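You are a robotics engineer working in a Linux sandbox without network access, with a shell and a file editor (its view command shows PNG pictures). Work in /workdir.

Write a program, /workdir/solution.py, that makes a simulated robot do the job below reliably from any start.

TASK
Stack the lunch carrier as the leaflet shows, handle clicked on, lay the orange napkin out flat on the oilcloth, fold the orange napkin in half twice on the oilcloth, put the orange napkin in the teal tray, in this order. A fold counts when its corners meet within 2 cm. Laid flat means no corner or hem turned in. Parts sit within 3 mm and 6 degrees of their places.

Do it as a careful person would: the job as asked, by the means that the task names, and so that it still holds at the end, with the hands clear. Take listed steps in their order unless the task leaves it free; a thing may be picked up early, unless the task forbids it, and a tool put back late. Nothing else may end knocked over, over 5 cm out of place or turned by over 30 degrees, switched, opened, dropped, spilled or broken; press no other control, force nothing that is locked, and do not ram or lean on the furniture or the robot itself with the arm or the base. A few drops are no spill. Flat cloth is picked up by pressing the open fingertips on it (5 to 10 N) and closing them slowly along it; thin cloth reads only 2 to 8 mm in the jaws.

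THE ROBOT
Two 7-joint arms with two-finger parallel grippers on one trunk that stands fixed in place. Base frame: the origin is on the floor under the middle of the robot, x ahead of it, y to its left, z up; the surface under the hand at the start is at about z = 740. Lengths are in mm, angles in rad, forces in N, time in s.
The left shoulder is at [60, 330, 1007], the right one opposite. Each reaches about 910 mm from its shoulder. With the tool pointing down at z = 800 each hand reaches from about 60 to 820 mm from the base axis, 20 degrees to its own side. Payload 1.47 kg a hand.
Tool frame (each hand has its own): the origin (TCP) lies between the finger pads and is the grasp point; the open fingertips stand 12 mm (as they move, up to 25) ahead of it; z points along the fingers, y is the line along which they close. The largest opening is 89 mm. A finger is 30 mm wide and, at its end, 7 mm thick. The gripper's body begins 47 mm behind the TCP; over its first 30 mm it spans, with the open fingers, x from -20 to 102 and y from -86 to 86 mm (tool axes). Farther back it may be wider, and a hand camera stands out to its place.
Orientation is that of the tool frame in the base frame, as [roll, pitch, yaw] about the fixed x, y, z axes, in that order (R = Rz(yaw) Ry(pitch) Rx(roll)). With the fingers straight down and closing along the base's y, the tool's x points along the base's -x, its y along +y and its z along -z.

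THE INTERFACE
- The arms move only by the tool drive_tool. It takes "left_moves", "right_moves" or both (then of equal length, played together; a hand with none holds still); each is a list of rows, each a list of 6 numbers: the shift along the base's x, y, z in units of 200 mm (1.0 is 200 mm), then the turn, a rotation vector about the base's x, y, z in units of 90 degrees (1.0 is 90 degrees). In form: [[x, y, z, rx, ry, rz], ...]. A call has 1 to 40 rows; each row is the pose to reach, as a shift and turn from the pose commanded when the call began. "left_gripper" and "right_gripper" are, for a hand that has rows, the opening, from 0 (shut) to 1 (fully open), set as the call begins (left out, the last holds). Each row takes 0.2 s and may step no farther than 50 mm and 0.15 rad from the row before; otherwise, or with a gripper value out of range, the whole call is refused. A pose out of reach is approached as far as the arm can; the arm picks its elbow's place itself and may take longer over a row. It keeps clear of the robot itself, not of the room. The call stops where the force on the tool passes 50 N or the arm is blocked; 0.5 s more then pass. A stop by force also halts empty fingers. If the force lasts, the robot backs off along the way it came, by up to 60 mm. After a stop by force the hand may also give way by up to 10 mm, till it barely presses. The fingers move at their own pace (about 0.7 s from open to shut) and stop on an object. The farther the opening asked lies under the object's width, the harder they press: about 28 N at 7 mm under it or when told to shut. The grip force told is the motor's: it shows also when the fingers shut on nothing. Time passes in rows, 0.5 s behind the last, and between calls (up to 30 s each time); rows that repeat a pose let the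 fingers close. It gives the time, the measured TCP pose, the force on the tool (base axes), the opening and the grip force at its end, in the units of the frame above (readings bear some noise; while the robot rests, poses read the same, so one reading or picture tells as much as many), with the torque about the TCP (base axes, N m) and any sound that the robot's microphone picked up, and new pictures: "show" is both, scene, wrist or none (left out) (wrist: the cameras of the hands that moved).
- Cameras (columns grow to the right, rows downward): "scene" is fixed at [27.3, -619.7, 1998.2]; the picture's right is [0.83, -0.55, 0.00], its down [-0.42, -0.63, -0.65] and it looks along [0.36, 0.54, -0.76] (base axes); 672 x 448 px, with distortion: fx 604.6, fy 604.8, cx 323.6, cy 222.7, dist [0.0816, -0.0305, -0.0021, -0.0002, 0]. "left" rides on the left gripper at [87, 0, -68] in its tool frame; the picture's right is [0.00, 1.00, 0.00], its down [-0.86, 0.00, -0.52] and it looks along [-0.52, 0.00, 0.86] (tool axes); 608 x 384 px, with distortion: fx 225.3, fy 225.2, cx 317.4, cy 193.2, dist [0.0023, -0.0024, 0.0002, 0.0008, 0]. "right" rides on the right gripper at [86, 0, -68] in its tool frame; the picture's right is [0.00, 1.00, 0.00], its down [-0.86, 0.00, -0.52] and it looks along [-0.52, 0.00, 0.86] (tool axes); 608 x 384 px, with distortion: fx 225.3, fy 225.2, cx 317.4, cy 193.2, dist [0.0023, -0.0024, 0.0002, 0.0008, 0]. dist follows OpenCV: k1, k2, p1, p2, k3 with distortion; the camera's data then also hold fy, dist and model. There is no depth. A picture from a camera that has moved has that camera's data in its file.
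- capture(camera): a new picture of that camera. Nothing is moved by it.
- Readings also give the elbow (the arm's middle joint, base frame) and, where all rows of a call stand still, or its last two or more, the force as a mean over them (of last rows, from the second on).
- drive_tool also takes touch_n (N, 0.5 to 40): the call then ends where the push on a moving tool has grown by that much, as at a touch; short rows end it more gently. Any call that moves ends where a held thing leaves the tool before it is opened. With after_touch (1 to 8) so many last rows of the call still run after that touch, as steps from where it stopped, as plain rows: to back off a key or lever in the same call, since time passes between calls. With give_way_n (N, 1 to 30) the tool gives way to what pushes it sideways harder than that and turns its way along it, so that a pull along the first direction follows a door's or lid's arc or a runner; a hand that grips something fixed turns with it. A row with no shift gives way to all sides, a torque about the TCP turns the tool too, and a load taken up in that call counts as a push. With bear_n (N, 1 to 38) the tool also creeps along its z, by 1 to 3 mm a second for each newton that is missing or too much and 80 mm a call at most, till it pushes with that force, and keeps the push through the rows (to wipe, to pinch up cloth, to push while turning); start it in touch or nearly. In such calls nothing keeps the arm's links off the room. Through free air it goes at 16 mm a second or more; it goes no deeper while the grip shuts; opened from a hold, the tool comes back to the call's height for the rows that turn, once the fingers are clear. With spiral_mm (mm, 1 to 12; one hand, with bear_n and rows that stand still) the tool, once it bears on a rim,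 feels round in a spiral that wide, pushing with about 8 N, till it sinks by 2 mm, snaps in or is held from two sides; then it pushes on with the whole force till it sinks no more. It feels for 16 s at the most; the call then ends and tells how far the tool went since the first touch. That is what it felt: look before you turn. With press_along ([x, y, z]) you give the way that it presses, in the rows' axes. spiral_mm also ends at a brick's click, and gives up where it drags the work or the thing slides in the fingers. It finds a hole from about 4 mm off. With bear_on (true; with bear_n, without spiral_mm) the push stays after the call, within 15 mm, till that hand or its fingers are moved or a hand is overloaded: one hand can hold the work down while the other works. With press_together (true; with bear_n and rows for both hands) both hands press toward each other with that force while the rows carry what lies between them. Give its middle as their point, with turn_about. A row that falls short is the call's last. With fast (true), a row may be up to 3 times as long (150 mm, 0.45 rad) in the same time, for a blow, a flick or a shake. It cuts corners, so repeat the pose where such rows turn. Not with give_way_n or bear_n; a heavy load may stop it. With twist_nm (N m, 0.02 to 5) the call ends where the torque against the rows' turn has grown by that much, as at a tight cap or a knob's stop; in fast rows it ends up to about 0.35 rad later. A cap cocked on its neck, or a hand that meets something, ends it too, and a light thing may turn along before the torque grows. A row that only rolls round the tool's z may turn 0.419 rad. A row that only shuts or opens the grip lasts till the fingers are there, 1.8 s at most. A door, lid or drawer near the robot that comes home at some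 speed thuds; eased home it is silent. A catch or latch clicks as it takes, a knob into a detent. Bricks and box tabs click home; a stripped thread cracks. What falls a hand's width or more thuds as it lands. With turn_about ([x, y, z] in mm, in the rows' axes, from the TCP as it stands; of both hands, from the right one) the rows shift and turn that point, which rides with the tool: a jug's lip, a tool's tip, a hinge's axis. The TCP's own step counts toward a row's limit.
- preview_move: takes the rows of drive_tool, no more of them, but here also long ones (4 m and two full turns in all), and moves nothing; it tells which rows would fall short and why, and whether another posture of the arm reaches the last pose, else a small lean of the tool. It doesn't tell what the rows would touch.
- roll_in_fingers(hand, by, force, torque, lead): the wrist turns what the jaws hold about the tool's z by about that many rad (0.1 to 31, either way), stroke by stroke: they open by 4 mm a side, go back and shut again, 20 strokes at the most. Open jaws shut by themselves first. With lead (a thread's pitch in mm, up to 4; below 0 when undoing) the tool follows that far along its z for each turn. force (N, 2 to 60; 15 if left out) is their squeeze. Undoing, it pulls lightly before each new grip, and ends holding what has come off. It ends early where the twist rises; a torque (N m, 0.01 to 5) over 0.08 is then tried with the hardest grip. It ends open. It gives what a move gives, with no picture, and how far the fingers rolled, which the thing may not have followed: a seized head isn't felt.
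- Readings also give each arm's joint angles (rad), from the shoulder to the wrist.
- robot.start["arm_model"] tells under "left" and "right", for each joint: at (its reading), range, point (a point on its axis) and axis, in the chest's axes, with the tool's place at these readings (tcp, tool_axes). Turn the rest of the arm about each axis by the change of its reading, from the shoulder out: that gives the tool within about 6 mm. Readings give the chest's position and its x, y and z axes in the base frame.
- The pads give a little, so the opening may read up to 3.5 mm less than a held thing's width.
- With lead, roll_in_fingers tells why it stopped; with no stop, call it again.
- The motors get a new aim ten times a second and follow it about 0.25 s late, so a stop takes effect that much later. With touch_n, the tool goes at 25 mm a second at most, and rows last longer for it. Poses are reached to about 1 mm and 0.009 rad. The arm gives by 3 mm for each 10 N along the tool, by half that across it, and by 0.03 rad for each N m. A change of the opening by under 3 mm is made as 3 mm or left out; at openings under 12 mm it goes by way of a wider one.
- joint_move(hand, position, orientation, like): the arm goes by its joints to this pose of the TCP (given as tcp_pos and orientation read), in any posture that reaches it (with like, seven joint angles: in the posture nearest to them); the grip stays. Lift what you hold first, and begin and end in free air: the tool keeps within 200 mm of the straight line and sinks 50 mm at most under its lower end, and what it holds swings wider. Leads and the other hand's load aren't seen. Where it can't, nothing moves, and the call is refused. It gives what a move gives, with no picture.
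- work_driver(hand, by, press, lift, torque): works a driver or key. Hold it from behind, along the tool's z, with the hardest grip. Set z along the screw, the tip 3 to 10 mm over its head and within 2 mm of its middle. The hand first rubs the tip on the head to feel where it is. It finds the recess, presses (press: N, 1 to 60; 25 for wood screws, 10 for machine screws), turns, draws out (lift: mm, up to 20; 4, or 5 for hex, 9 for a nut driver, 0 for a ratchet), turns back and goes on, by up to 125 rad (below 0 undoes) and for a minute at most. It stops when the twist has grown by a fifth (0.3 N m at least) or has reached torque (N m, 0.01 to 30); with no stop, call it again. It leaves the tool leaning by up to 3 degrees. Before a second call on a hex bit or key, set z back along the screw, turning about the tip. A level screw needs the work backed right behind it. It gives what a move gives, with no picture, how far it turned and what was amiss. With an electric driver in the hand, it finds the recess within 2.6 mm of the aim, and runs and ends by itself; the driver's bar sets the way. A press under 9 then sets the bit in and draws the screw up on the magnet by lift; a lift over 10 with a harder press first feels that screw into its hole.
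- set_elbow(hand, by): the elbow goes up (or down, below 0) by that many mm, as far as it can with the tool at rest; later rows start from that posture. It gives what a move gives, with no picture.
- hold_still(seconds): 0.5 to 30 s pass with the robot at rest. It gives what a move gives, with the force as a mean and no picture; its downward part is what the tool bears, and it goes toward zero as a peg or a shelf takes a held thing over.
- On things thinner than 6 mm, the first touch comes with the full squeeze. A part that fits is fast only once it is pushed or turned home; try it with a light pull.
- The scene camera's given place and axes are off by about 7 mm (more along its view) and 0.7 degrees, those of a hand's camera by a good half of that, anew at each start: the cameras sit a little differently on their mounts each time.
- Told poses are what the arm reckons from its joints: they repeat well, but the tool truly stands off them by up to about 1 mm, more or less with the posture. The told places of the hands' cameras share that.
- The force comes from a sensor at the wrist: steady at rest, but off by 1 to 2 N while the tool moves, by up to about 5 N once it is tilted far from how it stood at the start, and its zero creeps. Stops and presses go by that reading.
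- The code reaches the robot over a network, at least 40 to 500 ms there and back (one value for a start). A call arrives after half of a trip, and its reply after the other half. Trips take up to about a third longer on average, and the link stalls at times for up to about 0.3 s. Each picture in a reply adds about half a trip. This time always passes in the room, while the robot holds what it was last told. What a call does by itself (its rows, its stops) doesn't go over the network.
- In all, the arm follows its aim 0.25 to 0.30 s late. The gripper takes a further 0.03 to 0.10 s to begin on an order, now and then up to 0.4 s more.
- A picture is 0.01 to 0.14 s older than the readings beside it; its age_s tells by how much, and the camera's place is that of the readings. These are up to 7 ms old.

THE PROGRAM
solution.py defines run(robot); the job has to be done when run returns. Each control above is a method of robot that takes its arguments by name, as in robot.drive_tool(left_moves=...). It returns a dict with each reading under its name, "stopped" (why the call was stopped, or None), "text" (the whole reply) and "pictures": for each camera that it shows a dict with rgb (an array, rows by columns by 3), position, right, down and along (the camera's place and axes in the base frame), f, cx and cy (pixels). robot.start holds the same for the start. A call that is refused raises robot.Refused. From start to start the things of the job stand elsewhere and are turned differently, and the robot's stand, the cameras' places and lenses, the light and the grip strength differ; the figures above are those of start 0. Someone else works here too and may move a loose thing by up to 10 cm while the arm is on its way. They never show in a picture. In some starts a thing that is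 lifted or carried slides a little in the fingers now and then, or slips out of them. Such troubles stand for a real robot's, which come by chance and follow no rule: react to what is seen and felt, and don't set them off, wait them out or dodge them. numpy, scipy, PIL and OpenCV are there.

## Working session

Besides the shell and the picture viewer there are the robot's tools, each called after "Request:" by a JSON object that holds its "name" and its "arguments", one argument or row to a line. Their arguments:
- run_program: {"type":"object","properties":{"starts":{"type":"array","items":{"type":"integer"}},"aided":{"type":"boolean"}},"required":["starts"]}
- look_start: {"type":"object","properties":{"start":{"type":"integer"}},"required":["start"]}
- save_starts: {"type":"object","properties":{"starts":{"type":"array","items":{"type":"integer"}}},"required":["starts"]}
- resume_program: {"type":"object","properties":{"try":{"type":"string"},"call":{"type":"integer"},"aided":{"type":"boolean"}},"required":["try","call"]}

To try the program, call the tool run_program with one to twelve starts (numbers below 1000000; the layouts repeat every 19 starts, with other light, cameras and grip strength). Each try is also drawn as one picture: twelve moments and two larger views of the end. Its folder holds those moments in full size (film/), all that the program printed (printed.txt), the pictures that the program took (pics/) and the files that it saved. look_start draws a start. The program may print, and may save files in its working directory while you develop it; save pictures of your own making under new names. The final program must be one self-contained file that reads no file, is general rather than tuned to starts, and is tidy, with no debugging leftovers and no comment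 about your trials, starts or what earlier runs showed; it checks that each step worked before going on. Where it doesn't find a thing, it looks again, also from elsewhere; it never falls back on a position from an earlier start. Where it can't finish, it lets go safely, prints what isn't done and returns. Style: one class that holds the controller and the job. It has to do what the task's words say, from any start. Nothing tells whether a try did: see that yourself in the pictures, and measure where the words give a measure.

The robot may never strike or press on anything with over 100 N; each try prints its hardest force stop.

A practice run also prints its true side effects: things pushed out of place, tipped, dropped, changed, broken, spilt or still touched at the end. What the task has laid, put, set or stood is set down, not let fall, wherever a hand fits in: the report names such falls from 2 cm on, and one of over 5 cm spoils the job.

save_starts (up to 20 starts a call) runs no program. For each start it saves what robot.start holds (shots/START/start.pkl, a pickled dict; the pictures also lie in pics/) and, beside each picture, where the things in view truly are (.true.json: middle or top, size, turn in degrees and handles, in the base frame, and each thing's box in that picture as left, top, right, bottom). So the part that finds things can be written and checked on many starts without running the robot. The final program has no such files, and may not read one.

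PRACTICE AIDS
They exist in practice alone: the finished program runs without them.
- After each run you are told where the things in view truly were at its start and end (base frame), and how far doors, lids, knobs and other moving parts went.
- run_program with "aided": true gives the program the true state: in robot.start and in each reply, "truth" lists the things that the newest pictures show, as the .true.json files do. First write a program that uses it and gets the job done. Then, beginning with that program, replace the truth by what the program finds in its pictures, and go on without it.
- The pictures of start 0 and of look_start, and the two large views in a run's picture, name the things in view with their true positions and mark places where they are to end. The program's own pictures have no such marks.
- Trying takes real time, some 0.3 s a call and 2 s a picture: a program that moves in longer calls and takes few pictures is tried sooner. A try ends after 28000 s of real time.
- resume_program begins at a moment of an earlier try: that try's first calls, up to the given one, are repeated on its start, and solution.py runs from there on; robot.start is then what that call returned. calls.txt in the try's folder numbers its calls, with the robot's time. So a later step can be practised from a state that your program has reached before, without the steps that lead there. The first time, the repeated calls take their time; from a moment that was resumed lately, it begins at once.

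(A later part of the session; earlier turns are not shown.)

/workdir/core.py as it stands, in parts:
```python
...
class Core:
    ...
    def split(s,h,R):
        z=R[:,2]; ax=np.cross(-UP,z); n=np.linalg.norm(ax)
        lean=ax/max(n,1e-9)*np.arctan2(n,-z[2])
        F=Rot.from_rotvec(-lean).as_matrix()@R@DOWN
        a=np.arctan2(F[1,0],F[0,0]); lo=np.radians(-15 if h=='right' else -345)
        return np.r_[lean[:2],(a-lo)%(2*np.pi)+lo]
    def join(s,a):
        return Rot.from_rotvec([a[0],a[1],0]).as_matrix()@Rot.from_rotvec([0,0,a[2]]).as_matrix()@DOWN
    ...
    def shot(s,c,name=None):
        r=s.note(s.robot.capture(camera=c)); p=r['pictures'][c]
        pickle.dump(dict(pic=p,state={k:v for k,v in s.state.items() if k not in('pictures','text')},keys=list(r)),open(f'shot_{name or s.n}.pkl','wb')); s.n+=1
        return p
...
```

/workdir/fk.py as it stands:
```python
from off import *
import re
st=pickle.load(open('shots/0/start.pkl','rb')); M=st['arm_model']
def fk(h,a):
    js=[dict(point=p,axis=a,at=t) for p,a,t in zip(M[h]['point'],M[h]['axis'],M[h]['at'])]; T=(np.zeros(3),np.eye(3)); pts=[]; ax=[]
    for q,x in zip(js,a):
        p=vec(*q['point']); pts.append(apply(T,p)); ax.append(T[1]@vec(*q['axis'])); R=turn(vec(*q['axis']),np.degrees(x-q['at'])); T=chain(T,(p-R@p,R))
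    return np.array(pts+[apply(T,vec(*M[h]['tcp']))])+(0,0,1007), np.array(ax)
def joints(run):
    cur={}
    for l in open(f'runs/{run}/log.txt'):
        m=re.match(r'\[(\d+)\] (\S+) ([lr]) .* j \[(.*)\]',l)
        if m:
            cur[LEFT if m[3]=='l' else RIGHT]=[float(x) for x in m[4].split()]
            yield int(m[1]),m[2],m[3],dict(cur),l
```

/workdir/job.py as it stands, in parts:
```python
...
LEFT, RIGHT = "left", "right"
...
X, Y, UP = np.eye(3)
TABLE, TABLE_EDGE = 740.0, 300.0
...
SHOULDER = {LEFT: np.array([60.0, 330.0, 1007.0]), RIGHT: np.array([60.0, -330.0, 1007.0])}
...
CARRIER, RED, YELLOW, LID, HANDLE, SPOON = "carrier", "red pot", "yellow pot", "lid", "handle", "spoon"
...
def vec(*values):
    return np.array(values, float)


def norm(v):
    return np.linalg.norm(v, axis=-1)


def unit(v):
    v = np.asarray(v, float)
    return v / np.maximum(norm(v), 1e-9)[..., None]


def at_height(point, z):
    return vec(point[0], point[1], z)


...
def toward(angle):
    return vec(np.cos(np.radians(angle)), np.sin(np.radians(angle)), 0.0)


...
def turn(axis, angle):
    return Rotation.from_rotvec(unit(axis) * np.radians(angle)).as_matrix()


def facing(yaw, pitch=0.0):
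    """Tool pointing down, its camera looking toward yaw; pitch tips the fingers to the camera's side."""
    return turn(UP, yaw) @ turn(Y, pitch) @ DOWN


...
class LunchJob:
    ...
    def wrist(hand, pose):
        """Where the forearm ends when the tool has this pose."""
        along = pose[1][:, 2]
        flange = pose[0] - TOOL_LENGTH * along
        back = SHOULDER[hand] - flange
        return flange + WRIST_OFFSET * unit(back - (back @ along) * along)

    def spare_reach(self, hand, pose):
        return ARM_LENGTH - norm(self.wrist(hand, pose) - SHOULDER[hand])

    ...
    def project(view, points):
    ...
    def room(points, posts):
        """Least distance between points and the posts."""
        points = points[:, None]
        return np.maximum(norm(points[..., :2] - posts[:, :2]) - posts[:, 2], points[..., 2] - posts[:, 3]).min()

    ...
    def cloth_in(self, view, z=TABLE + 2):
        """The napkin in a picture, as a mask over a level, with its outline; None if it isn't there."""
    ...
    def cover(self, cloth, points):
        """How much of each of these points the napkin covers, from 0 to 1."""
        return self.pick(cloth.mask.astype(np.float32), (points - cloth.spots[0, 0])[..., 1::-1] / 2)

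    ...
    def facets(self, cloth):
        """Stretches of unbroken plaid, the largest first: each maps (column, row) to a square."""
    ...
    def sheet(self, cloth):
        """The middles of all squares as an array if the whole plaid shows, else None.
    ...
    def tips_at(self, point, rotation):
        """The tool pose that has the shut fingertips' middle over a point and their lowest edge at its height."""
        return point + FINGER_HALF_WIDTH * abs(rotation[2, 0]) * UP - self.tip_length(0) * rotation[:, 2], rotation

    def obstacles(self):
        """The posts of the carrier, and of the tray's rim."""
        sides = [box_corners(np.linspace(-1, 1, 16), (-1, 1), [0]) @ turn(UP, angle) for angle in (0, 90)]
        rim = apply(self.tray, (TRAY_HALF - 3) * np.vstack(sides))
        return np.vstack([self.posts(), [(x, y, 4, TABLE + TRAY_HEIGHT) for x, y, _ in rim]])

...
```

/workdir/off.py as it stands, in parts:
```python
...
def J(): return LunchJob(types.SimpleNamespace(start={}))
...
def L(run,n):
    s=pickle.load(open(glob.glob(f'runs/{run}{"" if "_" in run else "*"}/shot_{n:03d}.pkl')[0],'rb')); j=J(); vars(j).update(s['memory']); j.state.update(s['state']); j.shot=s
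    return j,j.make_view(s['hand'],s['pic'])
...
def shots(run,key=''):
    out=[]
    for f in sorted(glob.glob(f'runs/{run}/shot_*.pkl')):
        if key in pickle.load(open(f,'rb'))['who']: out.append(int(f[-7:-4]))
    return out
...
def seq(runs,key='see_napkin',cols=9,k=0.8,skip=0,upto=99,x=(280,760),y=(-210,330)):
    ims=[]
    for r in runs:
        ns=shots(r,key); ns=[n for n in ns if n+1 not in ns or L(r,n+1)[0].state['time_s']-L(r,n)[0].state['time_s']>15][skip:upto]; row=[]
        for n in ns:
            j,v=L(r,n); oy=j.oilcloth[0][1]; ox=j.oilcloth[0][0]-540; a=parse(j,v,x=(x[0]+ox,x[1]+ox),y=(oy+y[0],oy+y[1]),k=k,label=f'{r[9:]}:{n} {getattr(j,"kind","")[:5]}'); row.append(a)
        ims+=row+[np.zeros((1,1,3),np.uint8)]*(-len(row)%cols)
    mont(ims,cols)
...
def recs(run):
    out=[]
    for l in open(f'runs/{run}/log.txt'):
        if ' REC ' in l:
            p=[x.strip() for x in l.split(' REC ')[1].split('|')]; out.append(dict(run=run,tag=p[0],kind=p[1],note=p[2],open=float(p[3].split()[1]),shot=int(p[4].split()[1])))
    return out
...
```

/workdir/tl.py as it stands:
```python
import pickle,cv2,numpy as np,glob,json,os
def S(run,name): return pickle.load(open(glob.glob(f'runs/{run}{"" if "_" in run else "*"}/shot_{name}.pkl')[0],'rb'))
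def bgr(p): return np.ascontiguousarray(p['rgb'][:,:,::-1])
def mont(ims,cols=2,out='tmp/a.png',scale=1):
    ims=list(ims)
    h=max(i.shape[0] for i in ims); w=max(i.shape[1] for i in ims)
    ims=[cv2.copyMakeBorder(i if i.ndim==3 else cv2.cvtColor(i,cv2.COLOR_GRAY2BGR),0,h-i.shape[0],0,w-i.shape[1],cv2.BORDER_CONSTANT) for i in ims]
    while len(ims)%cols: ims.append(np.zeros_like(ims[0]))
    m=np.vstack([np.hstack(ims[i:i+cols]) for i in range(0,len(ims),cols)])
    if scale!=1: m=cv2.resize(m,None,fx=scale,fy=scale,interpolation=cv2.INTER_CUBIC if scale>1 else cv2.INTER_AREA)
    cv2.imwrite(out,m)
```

View /workdir/tmp/a.png

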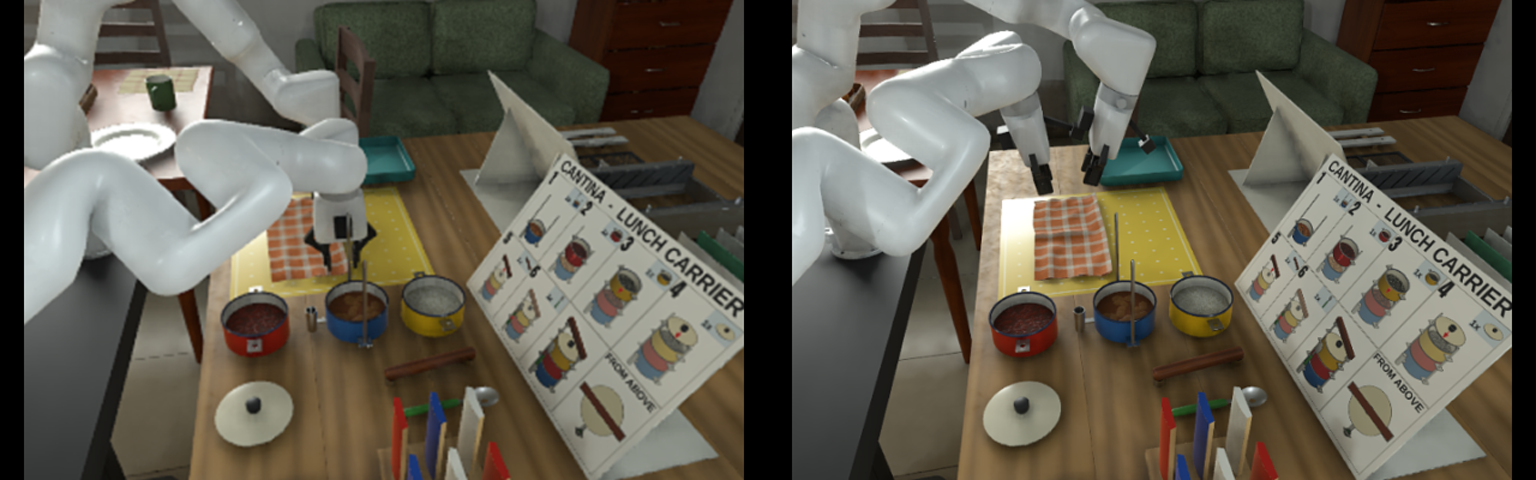

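```bash
cd /workdir && python - <<'EOF'
from fk import *
last=None
for f in sorted(glob.glob('runs/028_start12/shot_*.pkl')):
    s=pickle.load(open(f,'rb')); t={t['name']:t for t in s['truth'] or []}.get('lunch carrier')
    if t and (t['centre'],t['yaw'])!=last: last=(t['centre'],t['yaw']); print(f[-7:-4],s['state']['time_s'],last,s['memory'].get('oilcloth') and s['memory']['oilcloth'][0])
EOF
grep -n "STOP" runs/028_start12/log.txt | grep -v touch_n | cut -c1-200; grep REC runs/028_start12/log.txt | cut -c1-150
```

```text
000 10.5 ([551.0, 23.0, 835.0], 91.0) None
013 297.7 ([555.0, 12.0, 835.0], 91.0) [540.01 318.91 740.  ]
[93] REC 0 B - | single |  l5.2/0 | open 0.41 top 785 sides [224, 171, 205, 125] | shot 9
[162] REC 1 G - | pair 252 |  r2.2/0 l2.2/0 | open 0.62 top 766 sides [291, 202, 223, 292] | shot 10
[219] REC 2 D - | hem 266/0.7 25,25 45,45 c1 |  r2.2/0 l0.0/0 !the left hand didn't get a good hold of the napkin | open 0.6 top 766 sides [280, 191, 
[286] REC 3 C + | hem 246/0.8 25,25 45,0 c1 |  r1.9/0 l1.9/0 | open 0.94 top 758 sides [298, 292, 301, 297] | shot 13
[353] REC 4 F - | hem 305/1.0 25,25 0,90 c2 |  r1.9/0 l1.9/0 | open 0.88 top 760 sides [300, 278, 287, 285] | shot 15
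[389] REC 5 E - | hem 294/0.8 25,25 45,45 c2 |  r1.1/0 !the right hand didn't get a good hold of the napkin | open 0.88 top 760 sides [300, 267, 283, 
[455] REC 6 C + | hem 298/0.9 25,25 45,0 c2 |  r1.9/25 l1.9/0 | open 0.92 top 755 sides [306, 280, 305, 291] | shot 17
[507] REC 7 F + | hem 282/1.0 25,25 90,90 c2 |  r1.9/0 l1.5/0 !the left hand didn't get a good hold of the napkin | open 0.9 top 758 sides [298, 237, 
[579] REC 8 G - | hem 309/0.7 25,25 0,90 c2 |  r1.9/0 l1.9/0 | open 0.95 top 753 sides [307, 282, 303, 313] | shot 20
[651] REC 9 E + | hem 286/1.0 25,25 90,45 c2 |  r1.9/0 l1.9/0 | open 0.94 top 759 sides [295, 284, 301, 312] | shot 21
[718] REC 10 B + | hem 300/1.0 25,25 0,0 c2 |  r1.9/0 l1.9/0 | open 0.89 top 758 sides [309, 279, 295, 278] | shot 23
[755] REC 11 D + | hem 313/1.0 25,25 45,45 c2 |  r1.1/0 !the right hand didn't get a good hold of the napkin | open 0.88 top 758 sides [302, 279, 296,
```

```bash
cd /workdir && J=1 W=170 ./lg 028_start12 222 300 | grep -v rub/rub; python - <<'EOF'
from fk import *
for n in (10,11,12,13):
    s=pickle.load(open(f'runs/028_start12/shot_{n:03d}.pkl','rb')); print(n,s['state']['time_s'],[t['centre'] for t in s['truth'] if 'carrier'==t['name'][-7:]], [t['centre'] for t in s['memory']['T'].values() if 'carrier'==t['name'][-7:]])
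EOF
ls runs/028_start12/film; cat runs/028_start12/printed.txt | head
```

```text
[225] park/travel r 22 [420.1 -480.1 1024.8] F [-0.4 0.8 0.5] gap 44.0 j [0. -0.3 -0.4 2.2 -0.1 1.3 -0.3]
[231] look_at/travel l 20 [362.3 388.2 1074.6] F [-0.2 -0.1 0. ] gap 0.0 j [0.4 -0.9 -0.4 2.5 -0.3 1.3 0.1]
[231] LOOK 012 left see_napkin/look_down/look_at
[235] park/travel l 5 [420.1 480.3 1025.4] F [0.1 0.2 -0.1] gap 0.0 j [0.5 -0.4 -0.7 2.2 -0.3 1.3 -0.1]
[240] pinch/travel r 22 [411.9 239.4 863.8] F [-0.1 0.5 0.4] gap 40.0 j [0.8 0.8 0.4 1.2 -0.3 1.2 1.3]
[242] pinch/pinch r 5 [411.8 239.2 786.1] F [-0.2 0.8 0.6] gap 40.0 j [0.8 0.9 0.3 1.2 -0.3 1. 1.3]
[245] pinch/pinch r 3 [412.2 240. 765.7] F [0. 0.6 1.4] gap 40.3 {'touch_n': 3} STOP the force on the tool changed by as much as was asked; the j [0.8 1. 0.3 1.2 -0.3 1. 
[255] pinch/travel l 13 [540.6 377.8 864.2] F [0.1 0.1 0.3] gap 40.0 j [0.5 0.2 -0.6 2.1 0.1 0.8 0.7]
[257] pinch/pinch l 5 [540.9 378.5 785.9] F [0.5 -0.1 0.1] gap 40.0 j [0.4 0.4 -0.5 2.2 0.3 0.7 0.6]
[259] pinch/pinch l 3 [541.8 378.8 766. ] F [0.5 0.5 1. ] gap 40.0 {'touch_n': 3} STOP the force on the tool changed by as much as was asked; the j [0.4 0.4 -0.5 2.2 0.4 
[272] spread/lay l 27 [196. 460. 1101.3] F [1.7 0.5 -0.8] gap 1.9 j [0.1 -1. -0.2 2.3 -0.4 1.9 1.4]
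[272] spread/lay r 27 [195.1 282.2 1102.7] F [-0.3 0.4 0.5] gap 1.9 j [1.1 0.7 0.5 0.8 -0.2 1.7 0.9]
[274] spread/lay l 7 [630.7 463.2 809.3] F [0.2 0.3 0.2] gap 1.9 {'fast': True} j [0.2 0.6 -0.5 1.7 0.4 0.9 1.1]
[274] spread/lay r 7 [622.4 274.2 812.4] F [-0.7 0.6 0.3] gap 1.9 {'fast': True} j [0.7 1.2 0.4 0.8 -0.5 0.7 0.4]
[276] spread/lay l 5 [620.9 463.6 768.8] F [0.3 0.1 1.3] gap 1.9 j [0.2 0.7 -0.5 1.8 0.4 0.8 1.1]
[276] spread/lay r 5 [610.1 277. 772.6] F [-0.1 1. 2.3] gap 1.9 j [0.8 1.3 0.2 0.8 -0.5 0.6 0.5]
[281] text: the right forearm leant on something, up to 7 N
[282] text: the right forearm leant on something, up to 15 N
[284] lay/release l 2 [650.4 463.8 766.2] F [-0.1 -0.6 2.5] gap 42.5 j [0.2 0.8 -0.5 1.6 0.4 0.9 1.1]
[284] lay/release r 2 [629. 252.9 773.5] F [-0.4 1.1 0.7] gap 42.2 j [0.7 1.2 0.2 0.9 -0.5 0.6 0.5]
[284] text: the right forearm leant on something, up to 11 N
[286] lay/release l 4 [650.6 463.9 885.8] F [0. 0.2 0. ] gap 42.2 j [0.2 0.6 -0.6 1.5 0.3 1.1 1.2]
[286] lay/release r 4 [627.3 251.4 887.1] F [-0.3 0.8 0.8] gap 44.8 j [0.7 1. 0.3 0.9 -0.5 0.7 0.5]
[286] text: the right forearm leant on something, up to 11 N
[286] REC 3 C + | hem 246/0.8 25,25 45,0 c1 | r1.9/0 l1.9/0 | open 0.94 top 758 sides [298, 292, 301, 297] | shot 13
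[292] park/travel r 22 [420.6 -480.3 1025.3] F [-0.2 0.9 0.3] gap 44.8 j [-0.2 -0.3 -0.1 2.2 -0. 1.3 -0.4]
[298] look_at/travel l 20 [419.6 319.5 1073.9] F [-0.3 0.4 0.2] gap 0.0 j [0.5 -0.7 -0.3 2.4 -0.3 1.1 0.3]
[298] LOOK 013 left see_napkin/look_down/look_at
[300] look_at/travel l 4 [431.6 356.2 1099.3] F [-0.1 -0.2 -0.4] gap 0.0 j [0.5 -0.7 -0.4 2.3 -0.3 1.2 0.2]
[300] LOOK 014 left see_napkin/look_down/look_at
10 177.0 [[551.0, 23.0, 835.0]] [[551.0, 23.0, 835.0]]
11 179.9 [[551.0, 23.0, 835.0]] [[551.0, 23.0, 835.0]]
12 230.6 [[551.0, 23.0, 835.0]] [[551.0, 23.0, 835.0]]
13 297.7 [[555.0, 12.0, 835.0]] [[555.0, 12.0, 835.0]]
00_0s.png
01_41s.png
02_76s.png
03_112s.png
04_163s.png
05_231s.png
06_286s.png
07_390s.png
08_508s.png
09_612s.png
10_687s.png
11_765s.png
```

```bash
cd /workdir && grep -l "leant" runs/*/log.txt; grep -h "leant" runs/*/log.txt | sed 's/^\[[0-9]*\]//' | sort | uniq -c | sort -rn | head; python - <<'EOF'
from fk import *
import json
for k in range(19):
    f=glob.glob(f'shots/{k}/pics/*scene*true.json')[0]; T={t['name']:t for t in json.load(open(f))['things']}
    O=np.array(T['oilcloth']['top']); c=T.get('lunch carrier'); n=T.get('orange napkin')
    print(k,O[:2],c and (np.array(c['centre'])-O)[:2],c and c['yaw'],n and (np.array(n['centre'])-O)[:2], n and n['lies_open'])
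s=pickle.load(open('shots/0/start.pkl','rb')); pic=s['pictures']['scene']; im=cv2.resize(bgr(pic),None,fx=2.4,fy=2.4,interpolation=cv2.INTER_CUBIC)
j=J(); v=SimpleNamespace(pose=(vec(*pic['position']),np.column_stack([pic['right'],pic['down'],pic['along']])),dist=vec(*pic['dist']),matrix=np.array([[pic['f'],0,pic['cx']],[0,pic['fy'],pic['cy']],[0,0,1.0]]))
P,A=fk(LEFT,s['left_joint angles'])
for p,c in [(P[3],0),(P[5],0),(P[6],0),(P[7],0),(P[5]+55*A[5],1),(P[5]+95*A[5],1),(P[5]-45*A[5],2),(P[5]+170*A[4],3),(P[5]+342*A[4],3),(P[6]+97*UP,0)]:
    u=j.project(v,p)*2.4; cv2.circle(im,tuple(int(x) for x in u),4,[(0,0,255),(0,255,0),(255,0,0),(255,0,255)][c],-1)
cv2.imwrite('tmp/a.png',im[:500,:800])
EOF
```

```text
runs/028_start12/log.txt
runs/028_start3/log.txt
runs/028_start6/log.txt
      2     text: the right forearm leant on something, up to 11 N
      1     text: the right forearm leant on something, up to 7 N
      1     text: the right forearm leant on something, up to 37 N | hardest press of base, trunk or arm so far: 37 N | stops so far: 1
      1     text: the right forearm leant on something, up to 30 N
      1     text: the right forearm leant on something, up to 15 N
      1     text: the left wrist leant on something, up to 9 N
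      1     text: the left wrist leant on something, up to 20 N | hardest press of base, trunk or arm so far: 37 N | stops so far: 1
0 [540. 270.] [   7. -249.] -1.0 [-33. 363.] 0.21
1 [540. 320.] [   5. -291.] -93.0 [-114.  252.] 0.16
2 [540. 320.] [   4. -285.] -94.0 [-139.  325.] 0.18
3 [540. 320.] [  13. -294.] -94.0 [-120.  355.] 0.2
4 [540. 320.] [   7. -289.] -96.0 [-54. 299.] 0.2
5 [540. 320.] [   8. -300.] -90.0 [-96. 301.] 0.17
6 [540. 270.] [   8. -283.] -88.0 [-68. 307.] 0.2
7 [540. 220.] [   8. -300.] -90.0 [-74. 285.] 0.19
8 [590. 220.] [   8. -300.] -90.0 [-71. 305.] 0.18
9 [540. 320.] [   8. -271.] -85.0 [-67. 287.] 0.2
10 [540. 320.] [  16. -294.] -88.0 [-48. 318.] 0.18
11 [540. 220.] [   8. -258.] -93.0 [-102.  319.] 0.19
12 [540. 320.] [  11. -297.] 91.0 [-83. 283.] 0.21
13 [540. 270.] [   9. -266.] -94.0 [-98. 339.] 0.19
14 [540. 320.] [   4. -284.] -88.0 [-61. 313.] 0.24
15 [540. 220.] [   8. -300.] -90.0 [-60. 278.] 0.18
16 [540. 220.] [  15. -224.] 92.0 [-95. 258.] 0.18
17 [540. 270.] [   8. -300.] -90.0 [-49. 342.] 0.25
18 [540. 320.] [  13. -285.] -86.0 [-69. 302.] 0.2
```

View /workdir/tmp/a.png

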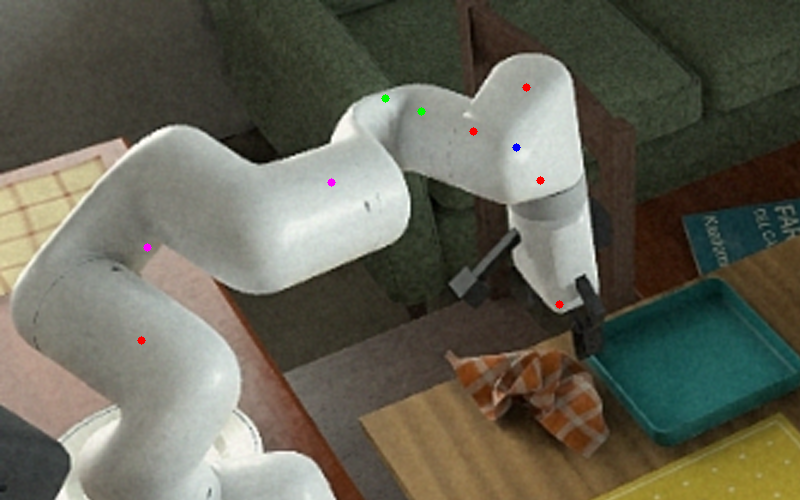

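```bash
cd /workdir && for r in 3 6; do grep -B3 "leant" runs/028_start$r/log.txt | sed -e 's/  */ /g' | cut -c1-220; echo; done; cat > t6.py <<'EOF'
from fk import *
import json
def layouts():
    for k in range(19):
        f=glob.glob(f'shots/{k}/pics/*scene*true.json')[0]; T={t['name']:t for t in json.load(open(f))['things']}
        j=J(); O=vec(*T['oilcloth']['top']); c=T['lunch carrier']; j.oilcloth=O,np.eye(3); j.tray=O+(150,320,0),np.eye(3)
        j.parts[CARRIER]=at_height(c['centre'],TABLE),turn(UP,c['yaw']+180); j.stack=[CARRIER,RED,YELLOW,LID,HANDLE,SPOON]
        yield k,j
def arm(j,hand,pose):
    w=j.wrist(hand,pose); back=unit(SHOULDER[hand]-w); out=unit(np.cross(back,pose[1][:,2]))*np.sign(SHOULDER[hand][1])
    return np.vstack([pose[0]-np.outer((150,200,247),pose[1][:,2]), w+np.outer(np.arange(0,300,40),back), w+62*out+np.outer((0,45,90,130),back)])
if __name__=='__main__':
  for k,j in layouts():
    O=j.oilcloth[0]; posts=j.obstacles(); row=[]
    for x,y in ((105,-160),(105,-130),(105,-100),(120,-160),(120,-130),(120,-100)):
        res=[]
        for sides in ((180,),range(120,300,15)):
            best=(-99,0,0)
            for lean in range(0,46,5):
                for side in sides:
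                    pose=j.tips_at(O+(x,y,3),turn(toward(side+90),lean)@facing(180))
                    if j.spare_reach(RIGHT,pose)>6: best=max(best,(min(int(j.room(arm(j,RIGHT,pose),posts)),70),-lean,side))
            res.append(f'{best[0]}/{-best[1]}'+(f'/{best[2]}' if len(sides)>1 else ''))
        row.append(' '.join(res).ljust(18))
    print(k,int(O[1]),*row)
EOF
python t6.py
```

```text
[196] pinch/travel r 23 [632.3 269.5 867.1] F [0.1 0. 1.3] gap 39.6 j [ 0.6 1.3 0.7 0.6 -0.9 0.9 0.4]
[198] pinch/pinch r 5 [636.1 271.8 789.5] F [ 0.3 -0.4 0.9] gap 39.6 j [ 0.6 1.4 0.7 0.5 -0.9 0.8 0.4]
[200] pinch/pinch r 3 [640.6 274.1 778.9] F [ 0.1 -0.1 1. ] gap 39.6 {'touch_n': 3} j [ 0.7 1.5 0.7 0.4 -0.9 0.8 0.4]
[200] text: the right forearm leant on something, up to 30 N
[201] rub/rub r 2 [642.9 273.9 780.3] F [ 0.3 -0.1 1. ] gap 39.6 {'bear_n': 6, 'press_along': [0, 0, -1]} STOP the arm was blocked (forearm on something outside); the com j [ 0.7 1.5 0.7 0.4 -0.9 0.8 0.3]
[201] text: the right forearm leant on something, up to 37 N | hardest press of base, trunk or arm so far: 37 N | stops so far: 1
--
[261] rub/rub l 2 [577.2 246.8 769.1] F [ 1.3 -1.1 6.1] gap 14.0 {'bear_n': 6, 'press_along': [0, 0, -1]} j [ 0.4 0.6 -0.4 1.9 0.5 0.9 0.6]
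[261] text: hardest press of base, trunk or arm so far: 37 N | stops so far: 1
[262] rub/rub l 2 [570.6 251.5 768.6] F [ 1.8 -1.3 6.5] gap 6.0 {'bear_n': 6, 'press_along': [0, 0, -1]} j [-0.6 0.7 0.7 1.9 -0.3 0.9 1.2]
[262] text: the left wrist leant on something, up to 20 N | hardest press of base, trunk or arm so far: 37 N | stops so far: 1

[579] rub/rub l 2 [568.7 166.4 765.7] F [ 1.1 -0.8 5.5] gap 28.3 {'bear_n': 6, 'press_along': [0, 0, -1]} j [ 0.5 0.5 -0.2 2. 0.1 0.6 0.9]
[580] rub/rub l 2 [564.5 171.4 766.2] F [ 1.6 -0.5 5.7] gap 15.5 {'bear_n': 6, 'press_along': [0, 0, -1]} j [ 0.5 0.5 -0.2 2. 0.1 0.6 0.9]
[582] rub/rub l 2 [559.5 177. 765.4] F [ 1.1 -1. 5.8] gap 0.0 {'bear_n': 6, 'press_along': [0, 0, -1]} j [-0.5 0.7 0.9 2. -0.8 0.8 1.5]
[582] text: the left wrist leant on something, up to 9 N

0 270 58/5 70/40/150     55/10 70/30/150    70/45 70/30/165    48/10 70/40/150    47/15 70/45/165    63/45 70/35/165   
1 320 51/25 70/30/165    65/30 70/40/165    70/45 70/45/180    51/30 61/35/165    59/30 70/45/165    64/45 64/45/180   
2 320 47/15 66/45/165    64/30 70/40/165    69/45 69/45/180    45/30 61/35/165    57/30 70/45/165    58/45 58/45/180   
3 320 52/25 70/30/165    67/25 70/35/165    70/40 70/40/180    52/30 69/30/165    64/30 70/40/165    70/45 70/45/180   
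4 320 48/25 69/30/165    65/30 70/40/165    70/45 70/45/180    49/30 64/30/165    63/30 70/45/165    62/45 62/45/180   
5 320 57/30 70/30/165    69/45 70/35/165    70/35 70/35/180    53/30 70/45/165    63/30 70/40/165    70/45 70/45/180   
6 270 58/5 70/30/150     64/30 70/25/150    70/25 70/25/180    50/10 70/30/150    56/30 70/30/165    70/45 70/30/165   
7 220 65/0 70/20/135     70/25 70/15/135    70/20 70/15/165    65/0 70/25/150     70/45 70/20/150    70/20 70/15/165   
8 220 61/45 70/25/165    70/25 70/20/165    70/20 70/20/180    59/30 70/25/150    70/40 70/20/165    70/25 70/25/180   
9 320 47/15 61/45/165    59/30 70/40/165    70/45 70/45/180    37/20 59/45/165    52/35 70/45/165    61/45 61/45/180   
10 320 57/45 70/30/165    70/45 70/35/165    70/35 70/35/180    53/30 70/45/165    64/30 70/40/165    70/40 70/40/180   
11 220 65/0 70/30/135     58/5 70/25/150     64/25 70/20/150    65/0 70/30/135     58/5 70/30/150     63/30 70/25/150   
12 320 59/45 70/30/165    70/30 70/30/180    70/30 70/30/180    55/30 70/35/165    70/35 70/35/180    70/35 70/35/180   
13 270 58/5 70/45/150     55/10 70/25/150    66/25 70/25/165    48/10 70/45/150    55/30 70/45/150    64/30 70/30/165   
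14 320 47/15 70/45/165    63/30 70/40/165    70/45 70/45/180    44/30 61/35/165    52/35 70/45/165    63/45 63/45/180   
15 220 65/0 70/20/135     70/25 70/15/135    70/20 70/15/165    65/0 70/25/150     70/45 70/20/150    70/20 70/15/165   
16 220 38/0 68/45/135     58/5 70/30/135     55/10 70/30/150    42/0 70/45/135     58/5 70/45/150     54/10 70/30/150   
17 270 61/5 70/25/150     70/45 70/20/165    70/20 70/20/180    57/30 70/30/150    66/45 70/25/165    70/25 70/25/180   
18 320 47/15 70/45/165    66/45 70/35/165    70/40 70/40/180    45/30 69/45/165    57/45 70/40/165    70/45 70/45/180   
```

```bash
cd /workdir && python - <<'EOF'
from off import *
for d in sorted(glob.glob('runs/028_*'),key=lambda s:int(s.split('start')[1])):
    rs=recs(d[5:]); print(d[14:].ljust(3),' '.join((r['kind'][0]+r['tag'][-3]+r['tag'][-1]+('!' if '!' in r['note'] else '')+f"{r['open']*100:.0f}").ljust(6) for r in rs))
seq(['028_start0','028_start1','028_start4','028_start13'],cols=8,upto=8,k=0.85)
EOF
```

```text
0   sD-50  pG-43  hF+53  hE+!53 hB-92  hC+88  hC-90  hD-!87 hG-64  hE-!64 pF-48  hB+80 
1   sD-41  pC-27  pF-33  pG-34  pB-!34 pE-!34 pG-!34 pD-48  pE-42  pC-34  pF-39  hB+73 
3   sG-54  hC+89  hF-81  hD-!79 hE+69  pB-63  pC-53  hE+71  pB-60  hF+76  hG-92  hD+89 
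4   sD-30  pE-30  pG-41  pF-43  pC-54  hB+89  hE+!88 hF+!88 hD+!88 hB-82  hG-!82 hC-!81
6   sD-50  hB+67  hG-90  hF+95  hE+!94 hC-98  hD-!97 hB+85  hC-95  hG+97  hF-76  hE-!72
8   sC-56  hD+72  hF-75  hE-90  hG+93  hB-83  hF+92  hD+!81 hB+!80 hE+61  hC-68  hG-82 Traceback (most recent call last):
  File "<stdin>", line 3, in <module>
  File "<stdin>", line 3, in <genexpr>
IndexError: string index out of range
```

View /workdir/tmp/a.png

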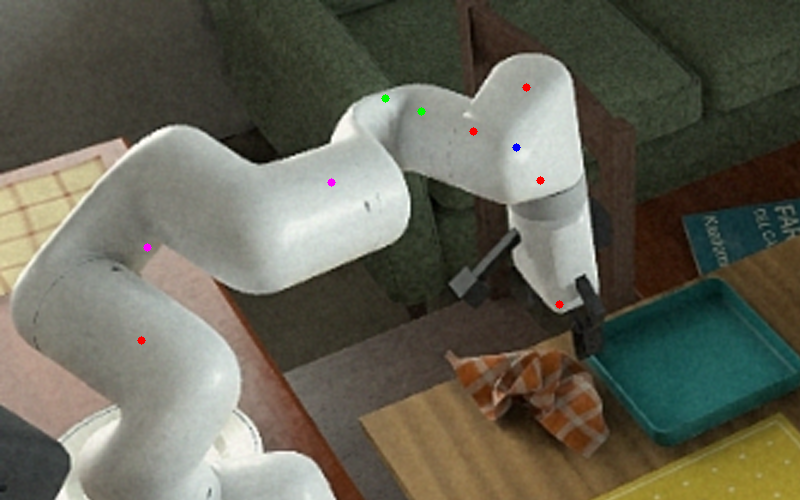

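```bash
cd /workdir && python - <<'EOF'
from off import *
for d in sorted(glob.glob('runs/028_*'),key=lambda s:int(s.split('start')[1]))[6:]:
    rs=recs(d[5:]); print(d[14:].ljust(3),' '.join((r['kind'][:1]+r['tag'][-3]+r['tag'][-1]+('!' if '!' in r['note'] else '')+f"{r['open']*100:.0f}").ljust(6) for r in rs))
seq(['028_start0','028_start1','028_start4','028_start3'],cols=7,upto=7,k=0.95)
EOF
```

```text
10  C-!18  B-!18  E-!18  F-!18  D-!18  G-!18  B-!18  G-!18  E-!18  D-!18  C-!18  F-!18 
12  sB-41  pG-62  hD-!60 hC+94  hF-88  hE-!88 hC+92  hF+!90 hG-95  hE+94  hB+89  hD+!88
13  sF-37  pE-!37 pB-38  hC-!40 pD-42  hG+65  hC+!65 hD+!65 hE+!65 hG-60  hF+91  hB-83 
16  pE-25  pC-29  pD-48  hG+69  hF-64  hB-59  hG+85  hD+!82 hF-61  hC+50  pB-61  hE-!59
17  sC-59  hF-75  hG-71  hE-68  hD-!67 hB+84  hD+!82 hB-86  hG-!86 hF+88  hC-92  hE-!90
18  sC-51  pB-60  hE-!56 hF+87  hD+!87 hG+86  hB-85  hG+95  hE-89  hD-!85 hC+94  hF-91 
```

View /workdir/tmp/a.png

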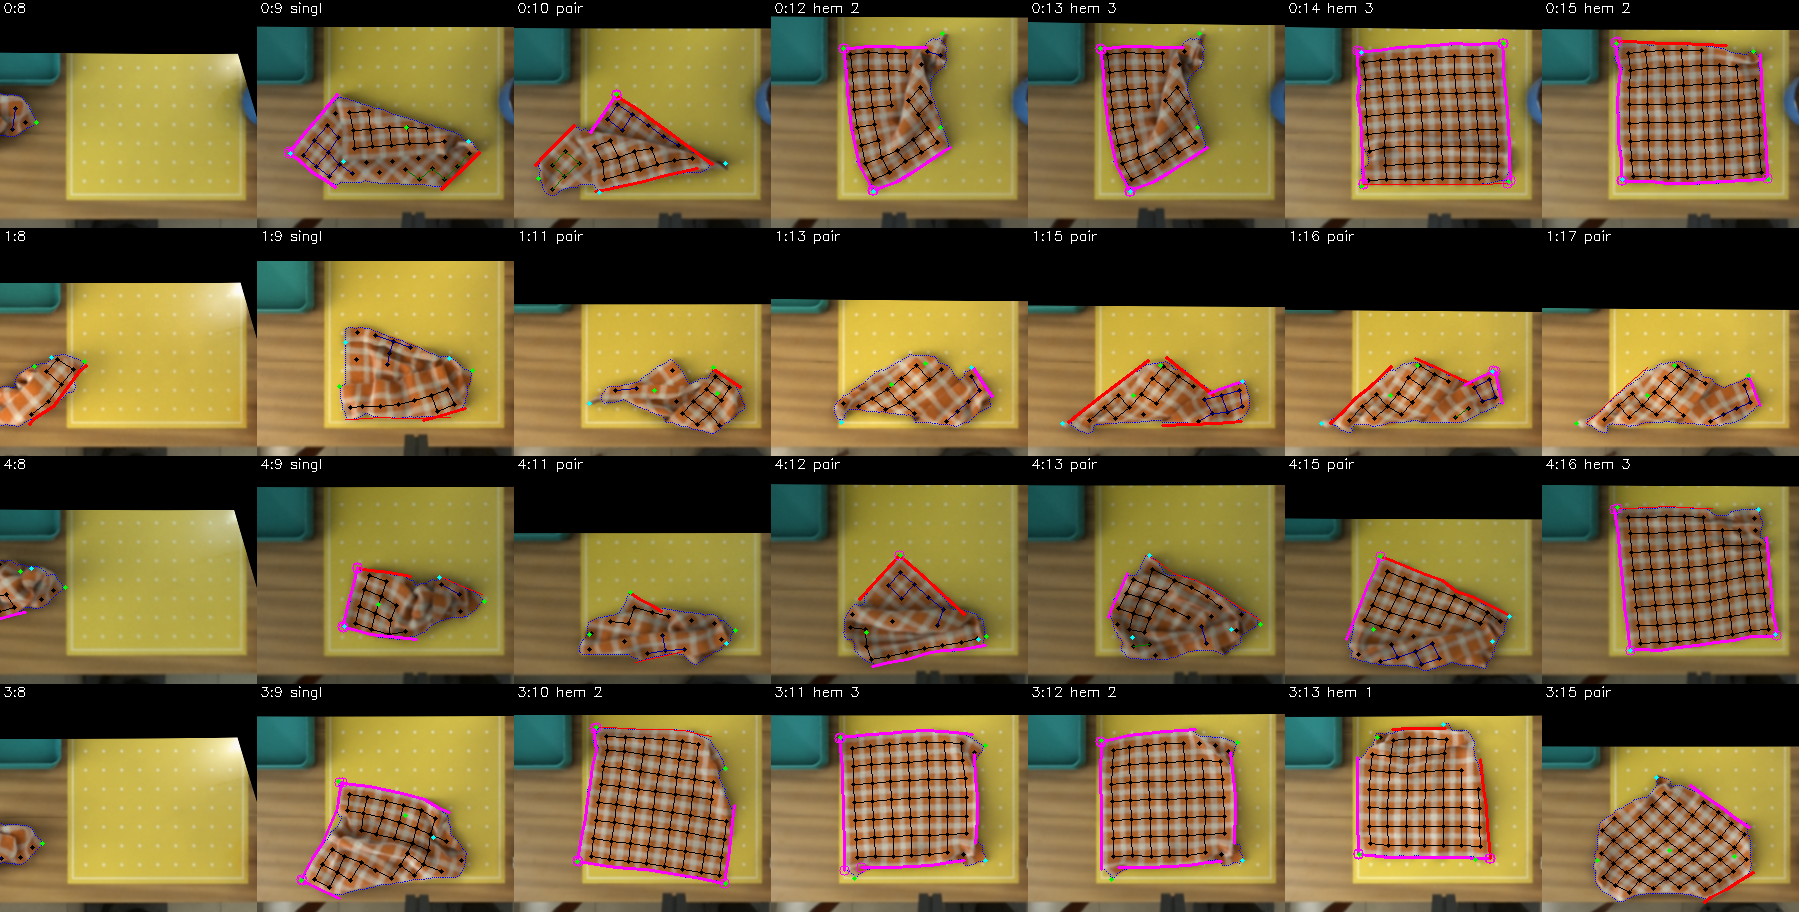

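```bash
cd /workdir && cp -r src bak/src_029 && python - <<'EOF'
from off import *
rows=[]
for d in sorted(glob.glob('runs/028_*'))+sorted(glob.glob('runs/02[67]_*')):
    r=d[5:]
    for n in shots(r,'see_napkin'):
        j,v=L(r,n); t={t['name']:t for t in j.shot.get('truth') or []}.get('orange napkin')
        if not t or t['lies_open']<0.88: continue
        c=j.cloth_in(v)
        if not c or not c.whole: continue
        s=j.sheet(c)
        if not s: print(r,n,t['lies_open'],int(c.mask.sum()*4/100),'squares',len(j.facets(c)[0])); continue
        m=s.margins; P=s.middles; cs=[]
        med=np.nanmedian(m,1)
        for (i,k,qa,qb) in ((-1,-1,0,1),(0,-1,2,1),(0,0,2,3),(-1,0,0,3)):
            a=unit(P[i,k]-P[-2 if i else 1,k]); b=unit(P[i,k]-P[i,-2 if k else 1])
            ma=24 if med[qa]>med[(qa+2)%4] else 13.5; mb=24 if med[qb]>med[(qb+2)%4] else 13.5
            tip=P[i,k]+ma*a+mb*b; cs.append(int(40-j.cover(c,tip-np.outer(np.arange(-9.5,40),unit(a+b))).sum()))
        pitch=np.r_[norm(np.diff(P,axis=0)).ravel(),norm(np.diff(P,axis=1)).ravel()]
        print(r,n,t['lies_open'],int(c.mask.sum()*4/100),'top',t['top_z'],'min',np.nanmin(m,1).round(),'med',med.round(),'nan',np.isnan(m).sum(),'corners',cs,'pitch %.0f'%pitch.min())
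EOF
```

```text
028_start0 14 0.92 895 squares 63
028_start0 15 0.88 873 squares 60
028_start0 16 0.9 875 squares 59
028_start12 14 0.94 926 squares 62
028_start12 15 0.88 871 squares 58
028_start12 16 0.88 868 squares 59
028_start12 17 0.92 907 squares 63
028_start12 19 0.9 884 squares 61
028_start12 20 0.95 931 top 753.0 min [21. 23. 12. 12.] med [24. 25. 13. 13.] nan 0 corners [8, 3, 2, 4] pitch 34
028_start12 22 0.94 932 squares 62
028_start12 23 0.89 888 squares 58
028_start12 24 0.88 876 squares 58
028_start13 20 0.91 906 squares 62
028_start17 21 0.88 864 squares 60
028_start17 22 0.92 913 squares 62
028_start17 23 0.9 891 squares 63
028_start18 18 0.95 939 top 756.0 min [12. 16. 24. 11.] med [13. 25. 25. 13.] nan 0 corners [9, 0, 2, 3] pitch 34
028_start18 19 0.89 874 squares 55
028_start18 22 0.94 918 squares 61
028_start18 23 0.91 895 squares 63
028_start3 10 0.89 867 squares 58
028_start3 21 0.92 911 squares 60
028_start3 23 0.89 881 squares 59
028_start4 16 0.89 881 squares 60
028_start4 17 0.88 874 squares 60
028_start4 18 0.88 875 squares 60
028_start4 19 0.88 877 squares 60
028_start6 12 0.9 883 squares 62
028_start6 14 0.95 930 squares 63
028_start6 16 0.94 910 top 754.0 min [24. 22. 12. 13.] med [25. 23. 13. 14.] nan 2 corners [9, 0, 0, 5] pitch 31
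028_start6 18 0.98 956 top 750.0 min [24. 21. 13. 12.] med [25. 22. 14. 14.] nan 0 corners [6, 2, 2, 1] pitch 35
028_start6 19 0.97 942 top 751.0 min [23. 22. 10. 11.] med [24. 23. 13. 13.] nan 0 corners [5, 2, 3, 2] pitch 33
028_start6 22 0.95 933 top 756.0 min [12. 23. 18. 13.] med [13. 24. 23. 13.] nan 1 corners [3, 9, 0, 2] pitch 28
028_start6 24 0.97 952 top 753.0 min [13. 11. 23. 21.] med [14. 13. 23. 24.] nan 0 corners [1, 2, 2, 3] pitch 34
028_start8 13 0.9 894 squares 61
028_start8 14 0.93 919 squares 63
028_start8 16 0.92 916 squares 63
```

```bash
cd /workdir && grep -h "STOP" runs/0{16,17,18,19,20,21,22,23,24,25,26,27,28}_*/log.txt | grep -v "touch_n" | sed 's/.*STOP//; s/ j \[.*//' | sort | uniq -c | sort -rn | head; grep "STOP" runs/0{16,17,18,19,20,21,22,23,24,25,26,27,28}_*/log.txt | grep -v "touch_n\|passed it" | sed -e 's/  */ /g; s/ j \[.*//' | cut -c1-170 | head -30; ls runs | sed 's/_.*//' | uniq -c | tr '\n' ' '; grep -c "spread/lay l.*fast" runs/02[678]*/log.txt | awk -F: '{s+=$2} END{print s}'
```

```text
     10   the held thing left the tool; the commanded pose is now the
      3   the force on the tool passed its limit at 50 N (the reading
      1   the force on the tool passed its limit at 59 N (the reading
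      1   the force on the tool passed its limit at 58 N (the reading
      1   the force on the tool passed its limit at 57 N (the reading
      1   the arm was blocked (forearm on something outside); the com
runs/017_start1/log.txt:[227] pair/carry l 27 [531.1 349.5 901.8] F [ 0.9 -0.5 0.5] gap 0.4 STOP the held thing left the tool; the commanded pose is now the
runs/017_start1/log.txt:[227] pair/carry r 27 [374.4 193.7 905.3] F [-0.1 0. -0.5] gap 2.0 STOP the held thing left the tool; the commanded pose is now the
runs/025_start2/log.txt:[233] spread/lay l 4 [626.7 448.5 774.3] F [-0.2 -0.1 0.1] gap 0.0 STOP the held thing left the tool; the commanded pose is now the
runs/025_start2/log.txt:[233] spread/lay r 4 [615.1 217. 773.3] F [ 0.1 -0.6 0.3] gap 2.0 STOP the held thing left the tool; the commanded pose is now the
runs/028_start17/log.txt:[546] spread/lay l 7 [612.5 402.8 779.5] F [ 0.3 -0.4 -0.2] gap 2.0 {'fast': True} STOP the held thing left the tool; the commanded pose is now t
runs/028_start17/log.txt:[546] spread/lay r 7 [609.3 188. 780.1] F [0.2 0.2 0.1] gap 0.0 {'fast': True} STOP the held thing left the tool; the commanded pose is now the
runs/028_start18/log.txt:[292] spread/lay l 6 [466.4 458.6 848.1] F [ 0.3 -0.2 -0.2] gap 1.9 {'fast': True} STOP the held thing left the tool; the commanded pose is now t
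runs/028_start18/log.txt:[292] spread/lay r 6 [466.5 232.4 850.1] F [ 0.2 -0.2 0.2] gap 0.0 {'fast': True} STOP the held thing left the tool; the commanded pose is now th
runs/028_start3/log.txt:[201] rub/rub r 2 [642.9 273.9 780.3] F [ 0.3 -0.1 1. ] gap 39.6 {'bear_n': 6, 'press_along': [0, 0, -1]} STOP the arm was blocked (forearm on som
runs/028_start8/log.txt:[440] spread/lay l 6 [497.8 361.7 823.3] F [0.4 0.1 0.2] gap 2.0 {'fast': True} STOP the held thing left the tool; the commanded pose is now the
runs/028_start8/log.txt:[440] spread/lay r 6 [498.3 132. 825. ] F [-0.1 -0.2 0. ] gap 0.0 {'fast': True} STOP the held thing left the tool; the commanded pose is now the
      1 002       1 003       1 004       4 005       2 006       8 007       4 008       3 009       4 010       6 011       4 012       4 013       1 014       5 015       4 016       3 017       1 018       1 019       1 020       1 021       1 022       1 023       1 024       8 025       1 026       1 027      12 028       1 029 100
```

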